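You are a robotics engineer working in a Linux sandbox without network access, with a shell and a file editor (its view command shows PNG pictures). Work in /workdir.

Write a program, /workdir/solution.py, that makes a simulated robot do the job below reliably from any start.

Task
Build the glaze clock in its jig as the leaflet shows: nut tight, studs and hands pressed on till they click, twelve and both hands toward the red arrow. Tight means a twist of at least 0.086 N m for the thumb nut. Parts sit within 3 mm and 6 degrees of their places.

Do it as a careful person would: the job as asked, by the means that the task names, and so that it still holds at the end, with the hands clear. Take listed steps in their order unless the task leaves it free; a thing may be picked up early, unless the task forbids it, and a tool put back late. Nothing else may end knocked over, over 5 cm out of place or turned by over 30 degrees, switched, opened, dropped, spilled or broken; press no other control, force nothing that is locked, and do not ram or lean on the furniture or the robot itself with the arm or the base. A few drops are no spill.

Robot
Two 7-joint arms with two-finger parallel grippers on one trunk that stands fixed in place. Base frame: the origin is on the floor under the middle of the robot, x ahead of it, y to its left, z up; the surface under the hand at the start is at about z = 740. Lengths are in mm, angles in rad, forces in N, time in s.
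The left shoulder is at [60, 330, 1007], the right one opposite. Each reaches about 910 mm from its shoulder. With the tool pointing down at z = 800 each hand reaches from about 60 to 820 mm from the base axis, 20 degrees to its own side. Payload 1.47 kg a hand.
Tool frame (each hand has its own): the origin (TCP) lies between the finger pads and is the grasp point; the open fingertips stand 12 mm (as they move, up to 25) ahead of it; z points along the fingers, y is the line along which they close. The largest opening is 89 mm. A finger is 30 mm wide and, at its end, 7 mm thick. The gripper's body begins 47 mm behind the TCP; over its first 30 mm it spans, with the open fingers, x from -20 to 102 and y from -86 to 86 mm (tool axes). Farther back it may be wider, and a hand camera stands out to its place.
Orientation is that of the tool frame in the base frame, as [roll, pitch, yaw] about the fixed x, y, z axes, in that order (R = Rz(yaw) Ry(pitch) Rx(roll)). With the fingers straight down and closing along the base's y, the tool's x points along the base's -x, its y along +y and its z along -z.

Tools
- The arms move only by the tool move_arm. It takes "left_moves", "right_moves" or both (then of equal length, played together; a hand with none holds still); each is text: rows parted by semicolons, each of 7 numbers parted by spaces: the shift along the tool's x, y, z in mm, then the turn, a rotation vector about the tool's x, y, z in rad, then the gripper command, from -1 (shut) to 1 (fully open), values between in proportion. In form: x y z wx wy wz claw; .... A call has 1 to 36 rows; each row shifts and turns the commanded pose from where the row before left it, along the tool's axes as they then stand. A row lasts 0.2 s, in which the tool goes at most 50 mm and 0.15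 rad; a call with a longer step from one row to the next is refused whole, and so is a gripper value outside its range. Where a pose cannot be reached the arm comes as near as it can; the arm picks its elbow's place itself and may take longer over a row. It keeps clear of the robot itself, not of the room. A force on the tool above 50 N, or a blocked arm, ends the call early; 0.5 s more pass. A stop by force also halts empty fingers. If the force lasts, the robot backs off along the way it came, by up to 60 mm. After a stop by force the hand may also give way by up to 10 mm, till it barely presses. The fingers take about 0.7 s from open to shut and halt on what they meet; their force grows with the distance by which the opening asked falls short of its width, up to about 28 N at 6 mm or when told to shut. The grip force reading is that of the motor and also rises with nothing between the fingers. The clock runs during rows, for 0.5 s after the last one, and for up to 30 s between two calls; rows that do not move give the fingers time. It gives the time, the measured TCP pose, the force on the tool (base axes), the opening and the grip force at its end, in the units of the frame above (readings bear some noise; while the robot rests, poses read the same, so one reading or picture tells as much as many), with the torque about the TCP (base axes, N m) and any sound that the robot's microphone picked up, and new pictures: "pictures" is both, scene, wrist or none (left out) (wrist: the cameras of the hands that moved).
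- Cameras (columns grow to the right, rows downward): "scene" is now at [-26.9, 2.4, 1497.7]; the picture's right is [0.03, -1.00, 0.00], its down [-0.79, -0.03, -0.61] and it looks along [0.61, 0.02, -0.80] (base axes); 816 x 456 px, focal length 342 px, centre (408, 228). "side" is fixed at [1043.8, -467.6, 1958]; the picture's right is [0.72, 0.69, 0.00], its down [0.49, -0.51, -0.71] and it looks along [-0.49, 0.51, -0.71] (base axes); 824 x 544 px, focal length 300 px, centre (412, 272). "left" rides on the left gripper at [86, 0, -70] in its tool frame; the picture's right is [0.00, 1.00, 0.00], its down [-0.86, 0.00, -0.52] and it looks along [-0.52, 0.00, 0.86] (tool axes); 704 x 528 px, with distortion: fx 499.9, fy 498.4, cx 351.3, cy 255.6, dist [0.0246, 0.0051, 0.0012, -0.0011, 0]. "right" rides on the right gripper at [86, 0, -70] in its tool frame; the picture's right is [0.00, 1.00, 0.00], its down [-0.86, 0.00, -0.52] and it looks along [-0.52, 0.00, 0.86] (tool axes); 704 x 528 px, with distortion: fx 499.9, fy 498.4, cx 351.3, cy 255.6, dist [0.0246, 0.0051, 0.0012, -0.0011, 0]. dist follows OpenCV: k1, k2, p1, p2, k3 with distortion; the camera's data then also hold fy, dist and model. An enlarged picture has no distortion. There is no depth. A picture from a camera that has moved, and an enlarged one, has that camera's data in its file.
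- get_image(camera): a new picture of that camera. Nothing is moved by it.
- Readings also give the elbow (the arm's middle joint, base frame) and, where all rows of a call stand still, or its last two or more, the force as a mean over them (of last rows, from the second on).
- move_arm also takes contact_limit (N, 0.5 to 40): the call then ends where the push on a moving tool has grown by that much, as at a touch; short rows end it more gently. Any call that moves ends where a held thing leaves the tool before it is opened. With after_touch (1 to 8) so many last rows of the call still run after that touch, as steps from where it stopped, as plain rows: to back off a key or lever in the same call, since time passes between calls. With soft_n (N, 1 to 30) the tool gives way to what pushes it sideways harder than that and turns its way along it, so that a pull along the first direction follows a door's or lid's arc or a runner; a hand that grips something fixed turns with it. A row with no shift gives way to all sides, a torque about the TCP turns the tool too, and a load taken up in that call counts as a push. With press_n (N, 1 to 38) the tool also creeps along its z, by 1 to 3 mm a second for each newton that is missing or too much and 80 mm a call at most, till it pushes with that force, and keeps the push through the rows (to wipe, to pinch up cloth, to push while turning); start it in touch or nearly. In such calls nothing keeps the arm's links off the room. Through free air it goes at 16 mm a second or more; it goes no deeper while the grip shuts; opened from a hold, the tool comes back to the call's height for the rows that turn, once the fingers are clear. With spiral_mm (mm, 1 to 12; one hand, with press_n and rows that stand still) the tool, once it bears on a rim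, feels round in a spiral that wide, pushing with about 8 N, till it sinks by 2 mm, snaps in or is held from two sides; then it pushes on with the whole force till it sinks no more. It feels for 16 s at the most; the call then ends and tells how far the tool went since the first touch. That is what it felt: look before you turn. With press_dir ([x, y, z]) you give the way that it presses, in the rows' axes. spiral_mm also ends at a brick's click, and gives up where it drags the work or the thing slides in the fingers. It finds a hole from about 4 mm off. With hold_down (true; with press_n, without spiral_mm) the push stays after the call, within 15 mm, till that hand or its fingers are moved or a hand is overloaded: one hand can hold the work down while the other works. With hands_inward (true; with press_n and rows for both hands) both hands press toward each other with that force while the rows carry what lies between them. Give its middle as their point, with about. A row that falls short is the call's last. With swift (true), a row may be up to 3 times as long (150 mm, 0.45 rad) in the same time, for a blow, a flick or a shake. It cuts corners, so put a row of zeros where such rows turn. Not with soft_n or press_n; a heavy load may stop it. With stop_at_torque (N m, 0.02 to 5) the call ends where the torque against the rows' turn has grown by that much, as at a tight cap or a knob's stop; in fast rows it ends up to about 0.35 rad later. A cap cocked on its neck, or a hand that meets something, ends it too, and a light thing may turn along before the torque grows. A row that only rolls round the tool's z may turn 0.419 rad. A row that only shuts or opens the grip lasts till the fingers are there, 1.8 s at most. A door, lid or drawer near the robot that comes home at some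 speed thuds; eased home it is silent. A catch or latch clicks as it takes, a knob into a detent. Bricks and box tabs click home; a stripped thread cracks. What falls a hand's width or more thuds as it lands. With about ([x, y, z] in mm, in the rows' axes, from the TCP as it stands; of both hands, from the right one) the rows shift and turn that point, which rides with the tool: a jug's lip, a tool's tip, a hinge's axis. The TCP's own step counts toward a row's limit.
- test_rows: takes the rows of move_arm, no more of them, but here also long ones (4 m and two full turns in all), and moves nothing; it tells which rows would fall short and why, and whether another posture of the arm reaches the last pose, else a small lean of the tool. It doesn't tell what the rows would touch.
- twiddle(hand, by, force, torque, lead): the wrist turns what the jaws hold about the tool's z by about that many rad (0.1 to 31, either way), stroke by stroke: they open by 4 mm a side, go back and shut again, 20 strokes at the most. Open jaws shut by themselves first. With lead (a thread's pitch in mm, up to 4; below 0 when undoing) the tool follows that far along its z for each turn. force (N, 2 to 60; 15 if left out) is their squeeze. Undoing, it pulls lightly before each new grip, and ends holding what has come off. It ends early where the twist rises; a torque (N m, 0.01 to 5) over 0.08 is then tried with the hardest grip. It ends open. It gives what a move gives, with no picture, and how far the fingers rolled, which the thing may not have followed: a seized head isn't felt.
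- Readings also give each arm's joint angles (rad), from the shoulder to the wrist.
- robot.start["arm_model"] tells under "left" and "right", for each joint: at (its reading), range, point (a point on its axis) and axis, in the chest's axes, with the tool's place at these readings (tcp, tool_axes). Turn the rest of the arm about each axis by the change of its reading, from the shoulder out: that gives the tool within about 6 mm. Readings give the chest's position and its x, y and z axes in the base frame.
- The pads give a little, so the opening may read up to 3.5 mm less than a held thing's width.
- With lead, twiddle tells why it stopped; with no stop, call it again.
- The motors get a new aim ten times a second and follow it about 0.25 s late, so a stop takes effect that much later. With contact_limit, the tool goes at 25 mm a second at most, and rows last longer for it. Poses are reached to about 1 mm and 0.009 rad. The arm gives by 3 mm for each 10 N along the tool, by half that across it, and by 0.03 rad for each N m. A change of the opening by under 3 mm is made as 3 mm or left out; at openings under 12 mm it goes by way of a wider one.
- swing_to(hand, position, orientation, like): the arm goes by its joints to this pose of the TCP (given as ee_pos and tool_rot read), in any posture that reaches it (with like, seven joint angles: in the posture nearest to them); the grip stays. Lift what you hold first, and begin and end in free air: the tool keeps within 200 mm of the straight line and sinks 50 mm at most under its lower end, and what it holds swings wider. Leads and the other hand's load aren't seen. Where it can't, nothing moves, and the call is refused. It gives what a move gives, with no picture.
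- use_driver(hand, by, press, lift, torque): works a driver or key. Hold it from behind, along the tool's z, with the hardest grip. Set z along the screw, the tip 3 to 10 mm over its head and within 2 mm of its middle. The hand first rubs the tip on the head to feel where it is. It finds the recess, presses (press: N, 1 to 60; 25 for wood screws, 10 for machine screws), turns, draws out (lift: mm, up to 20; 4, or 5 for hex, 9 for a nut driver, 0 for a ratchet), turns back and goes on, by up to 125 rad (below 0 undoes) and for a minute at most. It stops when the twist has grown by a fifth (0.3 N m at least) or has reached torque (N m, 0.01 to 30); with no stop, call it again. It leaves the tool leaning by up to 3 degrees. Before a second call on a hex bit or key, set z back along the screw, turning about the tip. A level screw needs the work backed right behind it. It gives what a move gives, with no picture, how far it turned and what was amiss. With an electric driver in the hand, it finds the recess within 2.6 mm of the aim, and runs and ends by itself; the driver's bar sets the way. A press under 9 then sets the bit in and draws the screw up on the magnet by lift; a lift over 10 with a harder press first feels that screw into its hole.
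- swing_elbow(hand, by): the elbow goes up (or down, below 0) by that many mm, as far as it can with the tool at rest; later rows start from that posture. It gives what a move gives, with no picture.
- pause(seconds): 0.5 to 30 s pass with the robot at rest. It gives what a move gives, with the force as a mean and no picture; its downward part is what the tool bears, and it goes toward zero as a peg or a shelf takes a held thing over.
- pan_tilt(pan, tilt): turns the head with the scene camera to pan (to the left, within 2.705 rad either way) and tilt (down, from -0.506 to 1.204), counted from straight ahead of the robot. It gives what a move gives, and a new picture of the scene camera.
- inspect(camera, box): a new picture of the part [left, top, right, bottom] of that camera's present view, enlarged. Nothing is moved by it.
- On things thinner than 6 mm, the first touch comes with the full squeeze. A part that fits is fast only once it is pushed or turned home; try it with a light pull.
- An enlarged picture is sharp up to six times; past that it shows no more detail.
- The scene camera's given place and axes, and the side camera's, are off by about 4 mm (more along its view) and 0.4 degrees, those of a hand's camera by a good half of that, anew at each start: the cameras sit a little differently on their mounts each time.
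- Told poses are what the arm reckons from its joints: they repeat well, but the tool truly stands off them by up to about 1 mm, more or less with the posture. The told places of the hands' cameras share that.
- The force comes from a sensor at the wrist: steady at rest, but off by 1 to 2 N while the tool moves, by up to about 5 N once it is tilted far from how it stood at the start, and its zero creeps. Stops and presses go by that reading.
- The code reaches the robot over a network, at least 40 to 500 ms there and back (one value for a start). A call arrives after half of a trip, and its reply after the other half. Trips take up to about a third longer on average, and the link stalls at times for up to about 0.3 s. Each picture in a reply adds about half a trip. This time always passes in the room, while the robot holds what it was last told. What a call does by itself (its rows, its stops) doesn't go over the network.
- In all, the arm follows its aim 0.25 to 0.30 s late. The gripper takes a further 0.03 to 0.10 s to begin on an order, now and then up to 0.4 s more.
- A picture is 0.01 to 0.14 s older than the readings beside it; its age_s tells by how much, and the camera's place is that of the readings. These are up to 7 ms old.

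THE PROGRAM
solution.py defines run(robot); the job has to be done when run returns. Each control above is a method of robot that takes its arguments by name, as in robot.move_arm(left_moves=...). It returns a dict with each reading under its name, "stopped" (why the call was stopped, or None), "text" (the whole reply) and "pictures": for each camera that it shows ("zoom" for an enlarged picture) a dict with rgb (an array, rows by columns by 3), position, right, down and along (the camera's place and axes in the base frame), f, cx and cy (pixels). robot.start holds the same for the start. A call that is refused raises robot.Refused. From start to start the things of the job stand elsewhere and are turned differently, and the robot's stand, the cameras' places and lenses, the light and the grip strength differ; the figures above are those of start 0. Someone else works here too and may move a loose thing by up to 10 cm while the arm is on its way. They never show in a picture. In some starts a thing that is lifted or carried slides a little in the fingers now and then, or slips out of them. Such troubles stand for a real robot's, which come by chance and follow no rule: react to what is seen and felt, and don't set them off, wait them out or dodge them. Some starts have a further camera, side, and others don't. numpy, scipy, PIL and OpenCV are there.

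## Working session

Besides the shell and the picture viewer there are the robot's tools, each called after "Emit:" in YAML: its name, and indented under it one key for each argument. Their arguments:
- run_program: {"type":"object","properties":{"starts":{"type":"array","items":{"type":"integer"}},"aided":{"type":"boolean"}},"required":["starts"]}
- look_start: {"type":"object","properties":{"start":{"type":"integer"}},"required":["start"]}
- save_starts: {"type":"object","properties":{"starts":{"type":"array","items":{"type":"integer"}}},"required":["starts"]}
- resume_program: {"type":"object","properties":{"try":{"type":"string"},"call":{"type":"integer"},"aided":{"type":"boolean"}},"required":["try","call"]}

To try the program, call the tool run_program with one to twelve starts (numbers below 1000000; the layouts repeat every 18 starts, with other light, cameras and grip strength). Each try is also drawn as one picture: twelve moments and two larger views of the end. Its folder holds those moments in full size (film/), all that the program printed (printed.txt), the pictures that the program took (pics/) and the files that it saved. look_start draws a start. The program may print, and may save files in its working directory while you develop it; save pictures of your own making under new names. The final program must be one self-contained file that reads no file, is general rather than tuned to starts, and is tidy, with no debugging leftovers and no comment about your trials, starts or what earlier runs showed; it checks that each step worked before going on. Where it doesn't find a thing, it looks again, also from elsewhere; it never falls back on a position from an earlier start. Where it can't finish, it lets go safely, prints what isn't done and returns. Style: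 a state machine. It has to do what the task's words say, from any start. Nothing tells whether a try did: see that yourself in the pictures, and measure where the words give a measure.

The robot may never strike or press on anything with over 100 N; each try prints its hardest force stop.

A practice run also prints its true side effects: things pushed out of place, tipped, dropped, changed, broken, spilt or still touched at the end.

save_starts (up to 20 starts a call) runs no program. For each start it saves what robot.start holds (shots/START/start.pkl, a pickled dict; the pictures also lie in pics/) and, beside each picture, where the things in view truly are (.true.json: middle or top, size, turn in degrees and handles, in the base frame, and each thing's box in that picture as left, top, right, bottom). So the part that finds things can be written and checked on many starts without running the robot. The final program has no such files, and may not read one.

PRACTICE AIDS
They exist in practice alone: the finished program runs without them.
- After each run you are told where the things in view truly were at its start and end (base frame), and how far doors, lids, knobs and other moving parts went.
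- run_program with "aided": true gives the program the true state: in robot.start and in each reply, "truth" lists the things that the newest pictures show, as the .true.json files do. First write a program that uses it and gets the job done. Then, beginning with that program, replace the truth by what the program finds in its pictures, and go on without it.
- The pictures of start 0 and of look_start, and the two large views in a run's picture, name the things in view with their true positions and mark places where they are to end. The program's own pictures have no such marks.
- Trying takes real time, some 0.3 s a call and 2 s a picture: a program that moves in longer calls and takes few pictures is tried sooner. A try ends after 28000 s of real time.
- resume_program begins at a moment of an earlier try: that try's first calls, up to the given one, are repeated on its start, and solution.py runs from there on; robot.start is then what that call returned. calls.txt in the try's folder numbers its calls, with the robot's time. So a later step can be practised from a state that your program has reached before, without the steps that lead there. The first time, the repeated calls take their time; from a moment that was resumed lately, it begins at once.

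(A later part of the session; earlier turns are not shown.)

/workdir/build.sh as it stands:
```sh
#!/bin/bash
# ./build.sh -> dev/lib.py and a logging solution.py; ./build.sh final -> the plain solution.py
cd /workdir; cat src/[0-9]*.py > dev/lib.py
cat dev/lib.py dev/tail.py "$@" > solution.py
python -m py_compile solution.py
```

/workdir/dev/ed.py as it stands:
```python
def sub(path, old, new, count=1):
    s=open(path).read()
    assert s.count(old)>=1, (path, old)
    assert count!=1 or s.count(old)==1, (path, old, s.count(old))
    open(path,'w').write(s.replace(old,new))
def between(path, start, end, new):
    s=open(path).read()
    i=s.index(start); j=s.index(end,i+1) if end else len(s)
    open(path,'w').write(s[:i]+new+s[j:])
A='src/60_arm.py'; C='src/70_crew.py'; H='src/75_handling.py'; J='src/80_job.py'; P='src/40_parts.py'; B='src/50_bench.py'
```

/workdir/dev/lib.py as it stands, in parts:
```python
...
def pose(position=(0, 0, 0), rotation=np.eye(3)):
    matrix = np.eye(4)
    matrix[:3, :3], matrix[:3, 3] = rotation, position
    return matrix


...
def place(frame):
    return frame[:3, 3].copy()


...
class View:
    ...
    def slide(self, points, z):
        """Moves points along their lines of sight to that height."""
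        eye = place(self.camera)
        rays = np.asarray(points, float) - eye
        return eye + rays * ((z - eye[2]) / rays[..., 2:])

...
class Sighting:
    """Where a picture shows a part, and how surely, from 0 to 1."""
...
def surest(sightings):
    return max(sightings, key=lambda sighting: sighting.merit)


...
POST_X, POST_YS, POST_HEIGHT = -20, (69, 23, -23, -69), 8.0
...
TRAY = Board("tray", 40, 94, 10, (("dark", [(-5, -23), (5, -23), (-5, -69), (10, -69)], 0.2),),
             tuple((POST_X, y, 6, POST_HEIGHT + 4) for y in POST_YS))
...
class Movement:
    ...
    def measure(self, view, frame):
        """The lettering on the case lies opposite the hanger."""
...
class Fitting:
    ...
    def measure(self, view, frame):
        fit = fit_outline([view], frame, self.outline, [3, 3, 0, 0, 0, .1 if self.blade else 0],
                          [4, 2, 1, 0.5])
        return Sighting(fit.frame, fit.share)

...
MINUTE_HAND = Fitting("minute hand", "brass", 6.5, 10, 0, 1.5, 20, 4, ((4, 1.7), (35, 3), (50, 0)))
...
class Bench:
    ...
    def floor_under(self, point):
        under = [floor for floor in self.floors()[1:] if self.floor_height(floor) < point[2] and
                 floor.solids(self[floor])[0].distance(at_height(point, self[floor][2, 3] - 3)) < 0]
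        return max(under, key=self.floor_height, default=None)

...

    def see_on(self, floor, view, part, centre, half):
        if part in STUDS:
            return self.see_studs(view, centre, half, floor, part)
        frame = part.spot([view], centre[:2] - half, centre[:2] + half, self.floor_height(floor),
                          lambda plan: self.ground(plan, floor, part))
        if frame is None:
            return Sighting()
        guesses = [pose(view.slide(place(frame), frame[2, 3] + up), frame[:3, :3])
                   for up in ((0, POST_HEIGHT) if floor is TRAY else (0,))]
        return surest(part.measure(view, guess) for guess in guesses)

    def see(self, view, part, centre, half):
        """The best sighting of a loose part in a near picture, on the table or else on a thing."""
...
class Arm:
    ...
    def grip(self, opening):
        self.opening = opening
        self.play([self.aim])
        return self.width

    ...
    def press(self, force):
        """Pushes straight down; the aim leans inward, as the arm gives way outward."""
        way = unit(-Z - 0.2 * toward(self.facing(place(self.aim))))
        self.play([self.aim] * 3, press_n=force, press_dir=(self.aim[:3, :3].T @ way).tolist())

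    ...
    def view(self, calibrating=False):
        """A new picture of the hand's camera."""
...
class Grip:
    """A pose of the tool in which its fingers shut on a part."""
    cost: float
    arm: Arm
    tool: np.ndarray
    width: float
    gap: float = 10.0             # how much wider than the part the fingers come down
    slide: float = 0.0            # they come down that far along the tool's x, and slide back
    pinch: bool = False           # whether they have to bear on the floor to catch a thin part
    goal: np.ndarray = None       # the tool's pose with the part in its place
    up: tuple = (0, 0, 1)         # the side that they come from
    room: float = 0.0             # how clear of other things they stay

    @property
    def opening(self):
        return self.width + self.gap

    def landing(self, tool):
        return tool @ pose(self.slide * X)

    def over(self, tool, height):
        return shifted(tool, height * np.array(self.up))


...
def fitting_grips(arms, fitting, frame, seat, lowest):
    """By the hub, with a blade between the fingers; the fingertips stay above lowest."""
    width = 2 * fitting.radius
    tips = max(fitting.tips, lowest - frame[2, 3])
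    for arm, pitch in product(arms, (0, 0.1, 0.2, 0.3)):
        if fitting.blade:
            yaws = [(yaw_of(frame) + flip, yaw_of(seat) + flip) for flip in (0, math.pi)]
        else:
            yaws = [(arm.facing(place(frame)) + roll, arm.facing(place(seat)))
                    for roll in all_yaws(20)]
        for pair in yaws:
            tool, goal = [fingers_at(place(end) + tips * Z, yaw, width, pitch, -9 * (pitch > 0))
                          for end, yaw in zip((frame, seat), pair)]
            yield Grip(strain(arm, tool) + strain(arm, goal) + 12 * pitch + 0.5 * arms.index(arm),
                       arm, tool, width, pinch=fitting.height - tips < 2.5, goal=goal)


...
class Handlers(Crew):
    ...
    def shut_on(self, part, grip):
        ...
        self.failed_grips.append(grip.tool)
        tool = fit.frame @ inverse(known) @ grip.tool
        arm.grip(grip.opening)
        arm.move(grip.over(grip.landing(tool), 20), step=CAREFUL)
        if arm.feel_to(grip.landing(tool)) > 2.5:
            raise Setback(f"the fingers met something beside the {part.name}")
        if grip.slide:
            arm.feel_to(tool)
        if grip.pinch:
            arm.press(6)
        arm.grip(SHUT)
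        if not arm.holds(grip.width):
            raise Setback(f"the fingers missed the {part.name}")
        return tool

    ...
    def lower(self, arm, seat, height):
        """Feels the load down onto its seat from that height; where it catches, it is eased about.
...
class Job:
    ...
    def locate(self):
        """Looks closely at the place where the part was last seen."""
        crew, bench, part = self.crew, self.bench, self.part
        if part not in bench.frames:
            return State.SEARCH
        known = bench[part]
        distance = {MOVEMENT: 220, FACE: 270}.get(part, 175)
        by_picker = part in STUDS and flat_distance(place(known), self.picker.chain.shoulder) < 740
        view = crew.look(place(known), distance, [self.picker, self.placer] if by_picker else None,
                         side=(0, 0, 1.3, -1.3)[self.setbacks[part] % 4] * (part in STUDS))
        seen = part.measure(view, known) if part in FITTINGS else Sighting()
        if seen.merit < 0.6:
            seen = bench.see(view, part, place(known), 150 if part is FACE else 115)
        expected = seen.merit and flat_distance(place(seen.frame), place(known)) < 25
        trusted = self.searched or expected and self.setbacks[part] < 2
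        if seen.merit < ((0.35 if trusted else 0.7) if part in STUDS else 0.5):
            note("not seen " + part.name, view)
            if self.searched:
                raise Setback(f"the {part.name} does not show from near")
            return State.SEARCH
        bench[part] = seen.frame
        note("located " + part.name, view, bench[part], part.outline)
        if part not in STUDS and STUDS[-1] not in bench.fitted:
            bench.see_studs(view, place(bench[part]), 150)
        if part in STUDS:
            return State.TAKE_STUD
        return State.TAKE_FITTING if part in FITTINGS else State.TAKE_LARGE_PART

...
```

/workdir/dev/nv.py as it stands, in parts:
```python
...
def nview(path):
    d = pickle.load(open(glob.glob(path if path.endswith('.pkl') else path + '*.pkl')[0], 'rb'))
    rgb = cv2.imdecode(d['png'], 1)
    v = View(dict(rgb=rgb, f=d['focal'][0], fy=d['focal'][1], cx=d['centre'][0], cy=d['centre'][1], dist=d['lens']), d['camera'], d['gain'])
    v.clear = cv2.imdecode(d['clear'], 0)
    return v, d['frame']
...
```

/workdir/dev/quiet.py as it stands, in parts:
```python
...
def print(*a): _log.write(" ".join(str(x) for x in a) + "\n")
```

```bash
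cd /workdir && cat > /tmp/e4.py <<'EOF'
import sys; sys.path.insert(0,'dev')
from ed import *
sub(H,'''        if grip.pinch:
            arm.press(6)
''','')
sub(H,'''    pinch: bool = False           # whether they have to bear on the floor to catch a thin part
''','')
sub(H,'pinch=fitting.height - tips < 2.5, ','')
sub(B,'''        if frame is None:
            return Sighting()
        guesses = [pose(view.slide(place(frame), frame[2, 3] + up), frame[:3, :3])
                   for up in ((0, POST_HEIGHT) if floor is TRAY else (0,))]
        return surest(part.measure(view, guess) for guess in guesses)

''','''        return Sighting() if frame is None else self.measure_fitting(view, part, frame)

''')
sub(B,'''    def see_on(self, floor''','''    def measure_fitting(self, view, part, frame):
        """Over the tray it counts as sitting on a post, unless it clearly lies lower."""
        seen = part.measure(view, frame)
        if self.floor_under(place(frame) + Z) is not TRAY:
            return seen
        on_post = part.measure(view, pose(view.slide(place(frame), self[TRAY][2, 3] + POST_HEIGHT),
                                          frame[:3, :3]))
        return on_post if on_post.merit > seen.merit - 0.15 else seen

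    def see_on(self, floor''')
sub(J,'seen = part.measure(view, known) if part','seen = bench.measure_fitting(view, part, known) if part')
EOF
python /tmp/e4.py; ./build.sh; cat > /tmp/t.py <<'EOF'
import sys; sys.path.insert(0,'dev')
from nv import *
v,f=nview('runs/014_start44/n137')
for up in (0,8):
    print(up, MINUTE_HAND.measure(v,pose(v.slide(place(f),750+up),f[:3,:3])).merit)
import re
for fn in sorted(glob.glob('runs/0[01][0-49]_*/log.txt')):
    if fn<'runs/009': continue
    L=open(fn).read().split('\n'); o=[]
    for i,l in enumerate(L):
        if 'held change' in l or 'offer change' in l:
            a=np.array(list(map(float,re.findall(r'-?\d+\.\d*(?:e-?\d+)?',l))))
            n=L[i-1].split()[0][5:]
            big='face' in n or 'movement' in n
            if np.abs(a[:3]).max()>(9 if 'face' in n else 2.6) or np.abs(a[3:]).max()>(0.3 if 'face' in n else 0.09): o.append(f"{n} {np.round(a[:3],1)} {np.round(a[3:],2)}")
    if o: print(fn[5:16],' | '.join(o)[:330])
EOF
python /tmp/t.py
```

```text
0 0.8390804597701149
8 0.7816091954022989
010_start56 offered_blue_stud [ 0.3 -2.8 -1.4] [-0.04  0.06  0.  ] | held_tan_stud [0.7 0.4 3. ] [ 0.   -0.04 -0.  ]
011_start42 held_face [ 0.3  1.1 13.9] [-0.14  0.03 -0.05] | offered_pink_stud [ 1.2 -0.7  0.7] [-0.1  0.  -0. ]
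011_start45 held_face [0.3 0.4 9.4] [ 0.09  0.02 -0.02]
011_start48 held_face [ 0.8  2.8 19.6] [-0.21  0.02  0.  ]
011_start49 held_face [ 0.2 -5.  17.6] [0.2  0.02 0.  ]
012_start39 held_washer [-3.6  0.4 -0.2] [ 0. -0. -0.] | offered_white_stud [ 1.2 -2.7  0.9] [-0.04 -0.01  0.  ] | offered_black_stud [ 0.6 -2.7  0.2] [-0.04 -0.02 -0.  ]
012_start48 held_movement [-1.8 -0.1  2.7] [-0.   -0.   -0.06]
012_start51 offered_yellow_stud [0.9 0.3 0.9] [-0.1  -0.01 -0.  ] | offered_green_stud [ 1.1 -0.8  1.2] [-0.1  -0.02  0.  ]
012_start52 offered_orange_stud [ 0.3 -2.7  0.2] [-0.04  0.01  0.  ] | offered_green_stud [ 1.3 -2.8 -0. ] [-0.05 -0.   -0.  ] | held_purple_stud [-0.9  0.1  2.2] [0.   0.12 0.  ] | held_purple_stud [ 1.3  0.2 -3.4] [-0.   -0.17 -0.  ] | offered_tan_stud [ 1.2 -2.7 -0.4] [-0.05  0.03 -0.  ] | held_brown_stud [1.  0.5 2.6] [-0.   -0.07 -0.  
012_start54 offered_red_stud [-0.  -0.4  0.5] [-0.11 -0.02  0.  ] | offered_blue_stud [ 0.4 -3.6  0.5] [-0.06  0.01  0.  ]
013_start42 held_nut [ 1.1 -0.4 -2.2] [-0.   -0.14  0.  ]
013_start43 held_movement [-3.3 -0.6 10.9] [ 0.01 -0.01 -0.02]
014_start38 held_face [ -1.8 -10.   36.9] [ 0.42 -0.02 -0.03] | offered_orange_stud [-0.9  1.1  1.3] [-0.11 -0.01 -0.  ]
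014_start40 held_movement [-0.8 -0.   1.9] [ 0.    0.02 -0.11]
014_start42 held_purple_stud [-1.8 -0.3  3.1] [-0.    0.14  0.  ]
014_start44 offered_teal_stud [ 0.8 -0.8  1.2] [-0.1  -0.01  0.  ] | offered_purple_stud [0.3 0.9 0.5] [-0.1  0.   0. ] | held_minute_hand [ 0.9  0.4 -6.9] [ 0.   -0.23  0.03]
```

```bash
cd /workdir && ls && cat build.sh && wc -l src/*.py dev/*.py
```

```text
__pycache__
build.sh
dev
pics
runs
shots
solution.py
src
start0
view
#!/bin/bash
# ./build.sh -> dev/lib.py and a logging solution.py; ./build.sh final -> the plain solution.py
cd /workdir; cat src/[0-9]*.py > dev/lib.py
cat dev/lib.py dev/tail.py "$@" > solution.py
python -m py_compile solution.py
    16 src/00_head.py
   153 src/10_geometry.py
   231 src/20_views.py
   166 src/25_colours.py
    71 src/30_calibration.py
   408 src/40_parts.py
   203 src/50_bench.py
   323 src/60_arm.py
   203 src/70_crew.py
   290 src/75_handling.py
   520 src/80_job.py
   103 dev/base.py
    30 dev/cal.py
    15 dev/cal2.py
    39 dev/colstat.py
    52 dev/ds.py
    10 dev/ed.py
    18 dev/ex1.py
    32 dev/ex2.py
    42 dev/ex3.py
    26 dev/ex4.py
    58 dev/fing.py
     3 dev/inj_a.py
    10 dev/inj_b.py
    29 dev/inject.py
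    20 dev/kin.py
  2584 dev/lib.py
     9 dev/mont.py
    17 dev/names.py
    23 dev/nv.py
     2 dev/quiet.py
  2606 dev/solution_012.py
    19 dev/sum.py
    24 dev/t_dbg.py
    23 dev/t_prof.py
    23 dev/t_stud.py
    54 dev/t_surv.py
    41 dev/tail.py
    39 dev/x_washer.py
  8535 total
```

```bash
cd /workdir && cat src/00_head.py src/80_job.py
```

```text
"""Builds the glaze clock in its jig, as a state machine.

Lengths are in mm and angles in rad.  A pose is a 4 x 4 matrix in the base frame.
"""
import copy
import math
from collections import Counter
from dataclasses import dataclass
from enum import Enum, auto
from itertools import combinations, product

import cv2
import numpy as np
from scipy.optimize import linear_sum_assignment
from scipy.spatial.transform import Rotation

# --------------------------------------------------------------------------
# The job, as a state machine
# --------------------------------------------------------------------------

NUT_PITCH = 1.0
NUT_TORQUE = 0.13                 # N m; safely over what counts as tight
SETBACKS_FOR_A_PART = 9
STEPS_FOR_A_PART = 80


class State(Enum):
    PREPARE = auto()
    SURVEY = auto()
    NEXT_PART = auto()
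    LOCATE = auto()
    SEARCH = auto()
    TAKE_LARGE_PART = auto()
    TAKE_FITTING = auto()
    TAKE_STUD = auto()
    HAND_OVER = auto()
    SET_ON = auto()
    TURN_FACE = auto()
    TIGHTEN_NUT = auto()
    PRESS_HOME = auto()
    PUSH_HOME = auto()
    CHECK_MOVEMENT = auto()
    CHECK_FACE = auto()
    CHECK_PART = auto()
    INSPECT = auto()
    RECOVER = auto()
    FINISH = auto()
    DONE = auto()


@dataclass
class Placing:
    """How a part is put in its place."""
    arm: Arm
    seat: np.ndarray
    stance: np.ndarray = None     # the tool's pose as it let go of the part
    fast: bool = False            # whether the part has been felt or heard to go home
    retries: int = 1              # how often it may be set on again without a new grip


class Job:
    """Each state has a method of its name, which does one step and gives the state to follow."""

    def __init__(self, robot):
        self.robot = robot
        self.crew = Handlers(robot)
        self.bench = self.crew.bench
        self.placer, self.picker = self.crew.arms
        self.part = None              # the part that is being worked on
        self.searched = False         # whether a search has just turned it up
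        self.placing = None           # how it is put in its place, once that has been chosen
        self.placed = {}              # the placings of the parts that have been let go there
        self.first_places = {}        # where the large parts lay when they were first taken
        self.steps, self.setbacks = Counter(), Counter()
        self.trouble, self.astray = "it took too many tries", []

    def run(self):
        state = State.PREPARE
        while state is not State.DONE:
            self.steps[self.part] += 1
            if self.steps[self.part] == STEPS_FOR_A_PART:
                state = State.RECOVER
            note(f"== {state.name} {self.part.name if self.part else ''}")
            try:
                state = getattr(self, state.name.lower())()
            except Setback as setback:
                note(f"!! {setback}")
                self.trouble = setback
                self.setbacks[self.part] += 1
                stuck = self.setbacks[self.part] > SETBACKS_FOR_A_PART + 3
                state = State.DONE if stuck else State.RECOVER
        self.report()

    def report(self):
        left = [part.name for part in LEAFLET_ORDER if part not in self.bench.fitted]
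        if left:
            print(f"Not fitted: {', '.join(left)}; {self.trouble}.")
        elif self.astray:
            print(f"All parts are on, but not pointing to the arrow: {', '.join(self.astray)}.")
        else:
            print("The clock is built.")

    # Getting to know the bench

    def prepare(self):
        for arm in self.crew.arms:
            arm.calibrate(self.robot.start["pictures"][arm.side])
        return State.SURVEY

    def survey(self):
        crew, bench = self.crew, self.bench
        for arm in crew.arms:
            arm.swing(crew.parking(arm, 1140.0))
        views = crew.scene_close_ups()
        plan = Plan(views, *bench.area(), TABLE_Z + 10, 4)
        bench.frames.clear()
        for board in BOARDS:
            frame = board.find(plan, all_yaws(10), ~bench.cover(plan, margin=25))
            if frame is None:
                raise Setback(f"the {board.name} is not in view")
            bench[board] = frame
        bench.take_stock(views)
        told_jig = bench[JIG]
        near = [crew.measure_board(board) for board in reversed(BOARDS)]
        crew.correct(views, told_jig)
        bench.frames = {board: bench[board] for board in BOARDS}
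        bench.take_stock(views)
        for view, board in zip(near, reversed(BOARDS)):
            bench.see_studs(view, place(bench[board]), 170)
        self.placer, self.picker = crew.nearest_first(place(bench[JIG]) + 20 * Y)
        return State.NEXT_PART

    def next_part(self):
        """Follows the leaflet, but first lays aside what is in the way of a large part."""
        bench = self.bench
        self.heed_pops()
        part = next((part for part in LEAFLET_ORDER if part not in bench.fitted), None)
        if part is None:
            return State.INSPECT
        if part is FACE:
            part = next((stud for stud in STUDS if self.in_the_way(stud)), FACE)
        elif part is MOVEMENT and self.in_the_way(FACE):
            part = FACE
        if part is not self.part:
            self.part, self.crew.failed_grips = part, []
        self.placing, self.searched = self.placed.get(part), False
        if self.placing:
            return self.checking()
        if part is NUT and abs(bench.yaw_error(FACE)) > 0.035 and self.steps[NUT] < 12:
            return State.TURN_FACE
        return State.LOCATE

    def heed_pops(self):
        """Where a pop was heard, the parts that had clicked home no longer count as fast."""
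        bench = self.bench
        for arm in self.crew.arms:
            for spot, part in product(arm.pops, (*STUDS, *HANDS)):
                covered = part is HOUR_HAND and MINUTE_HAND in self.placed
                if (part in bench.fitted and not covered
                        and flat_distance(spot, place(bench[part])) < 50):
                    self.placed[part].fast = False
                    bench.fitted.remove(part)
            arm.pops.clear()

    def in_the_way(self, part):
        """Whether the face lies over the jig's pocket, or a stud where the face would cover it."""
        bench = self.bench
        if part not in bench.frames:
            return False
        if part is FACE:
            return flat_distance(place(bench[FACE]), place(bench[JIG])) < RIM_OUTSIDE + 30
        return (self.setbacks[part] < 3 and
                flat_distance(apply(bench[part], STUD_MIDDLE), place(bench[JIG])) < RIM_OUTSIDE + 45)

    def locate(self):
        """Looks closely at the place where the part was last seen."""
        crew, bench, part = self.crew, self.bench, self.part
        if part not in bench.frames:
            return State.SEARCH
        known = bench[part]
        distance = {MOVEMENT: 220, FACE: 270}.get(part, 175)
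        by_picker = part in STUDS and flat_distance(place(known), self.picker.chain.shoulder) < 740
        view = crew.look(place(known), distance, [self.picker, self.placer] if by_picker else None,
                         side=(0, 0, 1.3, -1.3)[self.setbacks[part] % 4] * (part in STUDS))
        seen = bench.measure_fitting(view, part, known) if part in FITTINGS else Sighting()
        if seen.merit < 0.6:
            seen = bench.see(view, part, place(known), 150 if part is FACE else 115)
        expected = seen.merit and flat_distance(place(seen.frame), place(known)) < 25
        trusted = self.searched or expected and self.setbacks[part] < 2
        if seen.merit < ((0.35 if trusted else 0.7) if part in STUDS else 0.5):
            note("not seen " + part.name, view)
            if self.searched:
                raise Setback(f"the {part.name} does not show from near")
            return State.SEARCH
        bench[part] = seen.frame
        note("located " + part.name, view, bench[part], part.outline)
        if part not in STUDS and STUDS[-1] not in bench.fitted:
            bench.see_studs(view, place(bench[part]), 150)
        if part in STUDS:
            return State.TAKE_STUD
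        return State.TAKE_FITTING if part in FITTINGS else State.TAKE_LARGE_PART

    def search(self):
        """Looks over the whole table with the hands' cameras, from the last known place outward."""
        crew, bench, part = self.crew, self.bench, self.part
        jig = place(bench[JIG])
        last = place(bench.frames.pop(part)) if part in bench.frames else jig
        shift = 35 * toward(2.4 * self.setbacks[part])
        points = [at_height(jig + shift + (x, y, 0), TABLE_Z + 40) for x in (-130, 50)
                  for y in range(-420, 421, 210)]
        best = Sighting()
        for point in [last, *sorted(points, key=lambda point: flat_distance(point, last))]:
            try:
                view = crew.look(bench.on_floor(point), 310)
            except OutOfReach:
                continue
            seen = bench.see(view, part, point, 230)
            note(f"search {part.name}", view, seen.frame, part.outline)
            if seen.merit:
                seen.merit -= 0.12 * sum(flat_distance(place(tool), place(seen.frame)) < 25
                                         for tool in crew.failed_grips)
            best = surest([best, seen])
            if best.merit > (0.78 if part in STUDS else 0.6):
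                break
        if best.merit < 0.35:
            raise Setback(f"the {part.name} is nowhere to be seen")
        bench[part], self.searched = best.frame, True
        return State.LOCATE

    # Taking the parts

    def take_large_part(self):
        """A face that is taken before its turn goes back to where it first lay."""
        crew, bench, part = self.crew, self.bench, self.part
        first_place = self.first_places.setdefault(part, bench[part])
        early = part is FACE and MOVEMENT not in bench.fitted
        seat = first_place if early else flat_pose(bench.seat(part), yaw_of(bench[JIG]))
        grips = movement_grips if part is MOVEMENT else face_grips
        grip = crew.best_grip(part, grips([self.placer, self.picker], bench[part], seat))
        crew.take(part, grip)
        if early:
            crew.lay_down(grip.arm, seat @ inverse(grip.arm.load.held), 45, 12)
            return State.NEXT_PART
        self.placing = Placing(grip.arm, seat)
        return State.SET_ON

    def take_fitting(self):
        crew, bench, part = self.crew, self.bench, self.part
        frame, seat = bench[part], flat_pose(bench.seat(part), yaw_of(bench[JIG]))
        grip = crew.best_grip(part, fitting_grips(crew.nearest_first(place(frame)), part, frame, seat,
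                                                  bench.on_floor(place(frame))[2] + 0.3))
        crew.take(part, grip)
        self.placing = Placing(grip.arm, grip.goal @ grip.arm.load.held)
        return State.SET_ON

    def stud_grip(self, stud):
        """By its peg if its turn has come and that can be done, and else by its head."""
        bench, frame = self.bench, self.bench[stud]
        floor = bench.on_floor(place(frame))[2]
        grips = list(head_grips([self.picker, self.placer], frame, floor))
        if stud is self.part and NUT in bench.fitted and abs(frame[2, 2]) < 0.15:
            grips.append(peg_grip(self.picker, frame, floor))
        return self.crew.best_grip(stud, grips)

    def take_stud(self):
        """Takes the stud by its peg, or first lays it or a stud that hems it in somewhere else."""
        crew, bench, stud = self.crew, self.bench, self.part
        grip = self.stud_grip(stud)
        neighbours = [other for other in bench.loose_studs() if other in bench.frames
                      and 0 < flat_distance(place(bench[other]), place(bench[stud])) < 45]
        for other in neighbours:
            room = grip.room if grip else -6
            if room < 0 and (aside := self.stud_grip(other)) and aside.room > room + 2:
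                stud, grip = other, aside
        crew.take(stud, grip)
        if grip.slide:
            grip.arm.load.held = pose((-FINGER_HALF_WIDTH, 0, grip.arm.load.held[2, 3]),
                                      turn(-math.pi / 2 * Y))
            return State.HAND_OVER
        crew.shift_stud(grip.arm, self.picker)
        return State.NEXT_PART

    def stud_stance(self):
        """The stud's seat, and how the placer has to hold it: clear of the rim, and leaning if far."""
        bench, arm = self.bench, self.placer
        hole = bench.seat(self.part)
        outward = heading(hole - place(bench[FACE]))
        ways = []
        for side, pitch in product((1, -1), (0, 0.06, 0.12, 0.2, 0.3)):
            seat = flat_pose(hole, outward + (side < 0) * math.pi)
            tool = fingers_at(hole + max(4.5 - 14 * pitch, 1.8) * Z, yaw_of(seat), 2 * STUD_RADIUS,
                              side * pitch, side * (5 - 12 * pitch))
            if arm.reaches(tool) and arm.reaches(lifted(tool, 50)):
                cramped = max(12 - self.crew.room(tool, 22, (FACE, *STUDS)), 0)
                ways.append((strain(arm, tool) + cramped + 20 * pitch, seat, inverse(tool) @ seat))
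        if not ways:
            raise Setback(f"the hole for the {self.part.name} is out of reach")
        return min(ways, key=lambda way: way[0])[1:]

    def hand_over(self):
        """The picker offers the head, and the placer takes it from behind, crosswise."""
        crew, picker, placer, stud = self.crew, self.picker, self.placer, self.part
        seat, held = self.stud_stance()
        side = placer.sign
        to_peg, picker_z = unit([0, -side, -1]), unit([0, side, -1])
        spot = place(self.bench[JIG]) + (-30, -side * 135, 70)
        offer = pose((0, 0, 0), np.c_[to_peg, np.cross(picker_z, to_peg), picker_z])
        crew.travel(picker, shifted(offer, spot - apply(offer, place(picker.load.held))))
        crew.check_load(picker)
        frame = pose(place(picker.tool @ picker.load.held),
                     np.c_[X, np.cross(-to_peg, X), -to_peg])
        tool = frame @ inverse(held)
        crew.go(placer, shifted(tool, -80 * to_peg), 44)
        placer.move(shifted(tool, -30 * to_peg), step=CAREFUL)
        view = placer.view()
        fit = fit_outline([view], frame, head_outline, [2, 2, 1, .05, .05, 0], [4, 2, 1, 0.5])
        note("offered " + stud.name, view, fit, head_outline)
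        note(f"      offer change {np.round(place(inverse(frame) @ fit.frame), 2)} {np.round(turn_vector((inverse(frame) @ fit.frame)[:3, :3]), 3)}")
        crew.check_load(picker)
        if fit.share > 0.35:
            tool = fit.frame @ inverse(held)
        placer.move(tool @ pose(-15 * Z), step=CAREFUL, opening=28)
        if placer.feel_to(tool) > 3:
            raise Setback(f"the fingers met the {stud.name} too soon")
        placer.grip(SHUT)
        if not placer.holds(2 * STUD_RADIUS):
            raise Setback(f"the {stud.name} was missed in the air")
        picker.load, placer.load = None, Load(stud, held, frame, 2 * STUD_RADIUS)
        picker.grip(16)
        placer.move(placer.aim @ pose(-25 * Z), step=CAREFUL)
        picker.move(picker.aim @ pose(-50 * Z))
        self.placing = Placing(placer, seat)
        return State.SET_ON

    # Putting a part in its place, and making it fast

    def set_on(self):
        """Holds the part over its place, measures both, and feels it down."""
        crew, bench, part, placing = self.crew, self.bench, self.part, self.placing
        arm, height = placing.arm, bench.first_touch(part)
        view = crew.show_load(arm, placing.seat, height + max(arm.load.margin, 12))
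        if part is MOVEMENT:
            crew.measure_jig(view)
        elif part is not FACE:
            crew.measure_face(view, bench.fitted)
        placing.seat = pose(bench.seat(part), placing.seat[:3, :3])
        arm.clicked = False
        crew.lower(arm, placing.seat, height + (8 if part is FACE else 3))
        if part in (*STUDS, *HANDS):
            return State.PRESS_HOME
        if part is NUT:
            arm.press(4)
        self.leave_on_seat(fast=part is not NUT)
        return State.TIGHTEN_NUT if part is NUT else self.checking()

    def leave_on_seat(self, fast):
        """Between studs the fingers open only just enough to come free."""
        placing = self.placed[self.part] = self.placing
        placing.stance, placing.fast = placing.arm.aim, fast
        self.crew.let_go(placing.arm, 3.2 if self.part in STUDS else 12.0)

    def turn_face(self):
        """Turns the loose face on the shaft by its rim, till its twelve points to the arrow."""
        crew, bench = self.crew, self.bench
        seat = flat_pose(place(bench[FACE]), yaw_of(bench[JIG]))
        grip = crew.best_grip(FACE, face_grips([self.placer, self.picker], bench[FACE], seat))
        tool, arm = crew.shut_on(FACE, grip), grip.arm
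        arm.feel_to(pose(place(bench[FACE]), seat[:3, :3]) @ inverse(bench[FACE]) @ tool)
        arm.grip(grip.opening)
        arm.back_off(45 * Z)
        crew.measure_face(crew.look(place(seat), 200, [arm]), bench.fitted)
        return State.NEXT_PART

    def tighten_nut(self):
        """Runs the nut down, two turns at a time, till the twist tells that it is tight."""
        crew, placing = self.crew, self.placing
        middle = place(placing.seat)
        ways = [(arm, fingers_at(middle + 3 * Z, arm.facing(middle), 2 * NUT.radius))
                for arm in (placing.arm, crew.other(placing.arm))]
        arm, tool = next((way for way in ways if way[0].reaches(way[1], 30)), ways[0])
        placing.arm, placing.stance = arm, tool
        crew.travel(arm, lifted(tool, 35), 2 * NUT.radius + 10)
        for _ in range(7):
            if arm.feel_to(pose(place(tool), arm.aim[:3, :3])) > 3:
                raise Setback("the fingers met something beside the nut")
            reply = arm.call("twiddle", hand=arm.side, by=2 * math.tau, force=15, torque=NUT_TORQUE,
                             lead=NUT_PITCH)
            arm.aim, arm.opening = arm.tool, arm.width
            if "rose to the torque" in reply["text"]:
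                placing.fast = True
                arm.back_off(45 * Z)
                return State.CHECK_PART
        raise Setback("the nut does not come tight")

    def press_home(self):
        """Presses the held part in, no harder than it takes to make it click."""
        arm = self.placing.arm
        arm.press_till_click((12, 17, 22))
        note(f"      seat miss {np.round(place(arm.tool @ arm.load.held) - place(self.placing.seat), 2)}")
        self.leave_on_seat(fast=arm.clicked)
        return State.CHECK_PART

    def push_home(self):
        """Pushes on top of a part with the fingertips; on the hour hand they straddle the pin."""
        part, placing = self.part, self.placing
        top = place(placing.seat) + (STUD_TOP if part in STUDS else part.height) * Z
        opening = 6.0 if part is HOUR_HAND else SHUT
        arm, tool = self.placer, min((fingers_at(top, yaw_of(placing.stance) + flip, opening)
                                      for flip in (0, math.pi)),
                                     key=lambda tool: strain(self.placer, tool))
        if not arm.reaches(lifted(tool, 30)):
            arm, rotation = placing.arm, placing.stance[:3, :3]
            tool = pose(top - tip_ahead(opening) * rotation[:, 2], rotation)
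        self.crew.travel(arm, lifted(tool, 30), opening)
        arm.move(lifted(tool, 12), step=CAREFUL)
        arm.clicked = False
        arm.feel_to(lifted(tool, -2), 3)
        note(f"      top at {arm.tool[2, 3] - tool[2, 3]:.1f}")
        arm.press_till_click((20, 26, 32))
        note(f"      top at {arm.tool[2, 3] - tool[2, 3]:.1f}")
        placing.fast = arm.clicked or abs(arm.tool[2, 3] - tool[2, 3]) < 1.5
        arm.back_off(45 * Z)
        return State.CHECK_PART

    # Checking

    def checking(self):
        return {MOVEMENT: State.CHECK_MOVEMENT, FACE: State.CHECK_FACE}.get(self.part,
                                                                            State.CHECK_PART)

    def accept(self, frame):
        self.bench[self.part] = frame
        self.bench.fitted.append(self.part)
        return State.NEXT_PART

    def reject(self):
        """From here on the part counts as a loose one again."""
        del self.placed[self.part]
        return Setback(f"the {self.part.name} does not sit in its place")

    def check_movement(self):
        crew, arm, seat = self.crew, self.placing.arm, self.placing.seat
        views = [crew.look_aslant(arm, place(seat), roll) for roll in (0.5, -1.0)]
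        fit = fit_outline(views, seat, MOVEMENT.outline, [2, 2, 3, 0, 0, .05], [4, 2, 1, 0.5])
        note("seated movement", views[0], fit, MOVEMENT.outline)
        note(f"      off {np.round(place(inverse(seat) @ fit.frame), 2)} {yaw_of(inverse(seat) @ fit.frame):.3f}")
        if fit.share < 0.55 or not lies_near(fit.frame, seat, 3.8, 0.07):
            raise self.reject()
        for view in views:
            self.bench.see_studs(view, place(seat), 150)
        return self.accept(pose(at_height(place(fit.frame), seat[2, 3]), fit.frame[:3, :3]))

    def check_face(self):
        """It has to lie level in its place, with the shaft standing through it."""
        crew, arm, seat = self.crew, self.placing.arm, self.placing.seat
        views = [crew.look(place(seat), 200, [arm]), crew.look_aslant(arm, place(seat), 0)]
        fit = fit_outline(views, seat, FACE.outline, [2, 2, 4, .05, .05, .05], [5, 3, 2, 1, 0.5])
        note("seated face", views[1], fit, FACE.outline)
        note(f"      off {np.round(place(inverse(seat) @ fit.frame), 2)} {np.round(turn_vector((inverse(seat) @ fit.frame)[:3, :3]), 3)} shaft {fit_shaft(views[1], upright(fit.frame), 0).share:.2f}")
        if fit.share < 0.55 or not lies_near(fit.frame, seat, 3.5, 0.06):
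            raise self.reject()
        if fit_shaft(views[1], upright(fit.frame), 0).share < 0.35:
            self.bench.fitted.remove(MOVEMENT)
            raise self.reject()
        return self.accept(upright(fit.frame))

    def check_part(self):
        """Looks whether the part sits on its seat, and goes on only if it is fast there."""
        crew, bench, part, placing = self.crew, self.bench, self.part, self.placing
        crew.travel(placing.arm, lifted(placing.stance, 50), 50)
        view = placing.arm.view()
        bench[part] = placing.seat
        crew.measure_face(view, [*bench.fitted, part])
        seat = placing.seat = pose(bench.seat(part), placing.seat[:3, :3])
        fit = part.fit_seated(view, seat)
        note("check " + part.name, view, fit, part.outline)
        note(f"      sits {np.round(place(fit.frame) - place(seat), 2)} {yaw_of(inverse(seat) @ fit.frame):.3f}")
        shown, proud = fit.share > 0.45, fit.frame[2, 3] - seat[2, 3]
        if placing.fast and not (shown and proud > (2.5 if part in (WASHER, NUT) else part.caught)):
            return self.accept(pose(place(seat), fit.frame[:3, :3]) if shown else seat)
        placing.fast = False
        if shown and part is not WASHER and proud < part.caught + 1:
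            return State.TIGHTEN_NUT if part is NUT else State.PUSH_HOME
        bench[part] = fit.frame if shown else seat
        raise self.reject()

    def inspect(self):
        """A last look at the whole clock."""
        crew, bench = self.crew, self.bench
        view = crew.look(place(bench[FACE]), 220, [self.placer, self.picker])
        note("final", view)
        crew.measure_face(view, bench.fitted)
        self.astray = [part.name for part in (FACE, *HANDS) if abs(bench.yaw_error(part)) > 0.1]
        note(f"      yaw {[round(bench.yaw_error(part), 3) for part in (FACE, *HANDS)]}")
        return State.FINISH

    # When a step has not worked

    def recover(self):
        """Brings the hands clear; what they still hold is tried again, or else put down."""
        crew, bench = self.crew, self.bench
        for arm in (self.placer, self.picker):
            arm.aim = arm.tool
            if arm.load and arm.empty:
                below = bench.on_floor(place(arm.aim @ arm.load.held))
                bench[arm.load.part], arm.load = pose(below), None
            if not arm.load and arm.opening == SHUT and not arm.empty:
                arm.grip(arm.width + 8)
            if arm.aim[2, 3] < TRAVEL_HEIGHT + 60:
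                handing_over = abs(arm.aim[2, 1]) > 0.6
                arm.back_off(40 * (-arm.aim[:3, 2] if handing_over else Z))
        for arm in (self.placer, self.picker):
            if arm.twisted and not arm.load and not crew.other(arm).load:
                crew.park(arm)
        given_up = (self.setbacks[self.part] > SETBACKS_FOR_A_PART
                    or self.steps[self.part] >= STEPS_FOR_A_PART)
        if self.placing and self.placing.arm.load and self.placing.retries and not given_up:
            self.placing.retries -= 1
            return State.SET_ON
        for arm in (self.placer, self.picker):
            if arm.load and arm.load.part in STUDS:
                crew.shift_stud(arm, self.picker)
            elif arm.load:
                crew.lay_down(arm, arm.load.source @ inverse(arm.load.held), 45, 12)
        if given_up:
            return State.FINISH
        return State.SURVEY if self.part is None else State.NEXT_PART

    def finish(self):
        for arm in self.crew.arms:
            self.crew.park(arm)
        return State.DONE


def run(robot):
    Job(robot).run()
```

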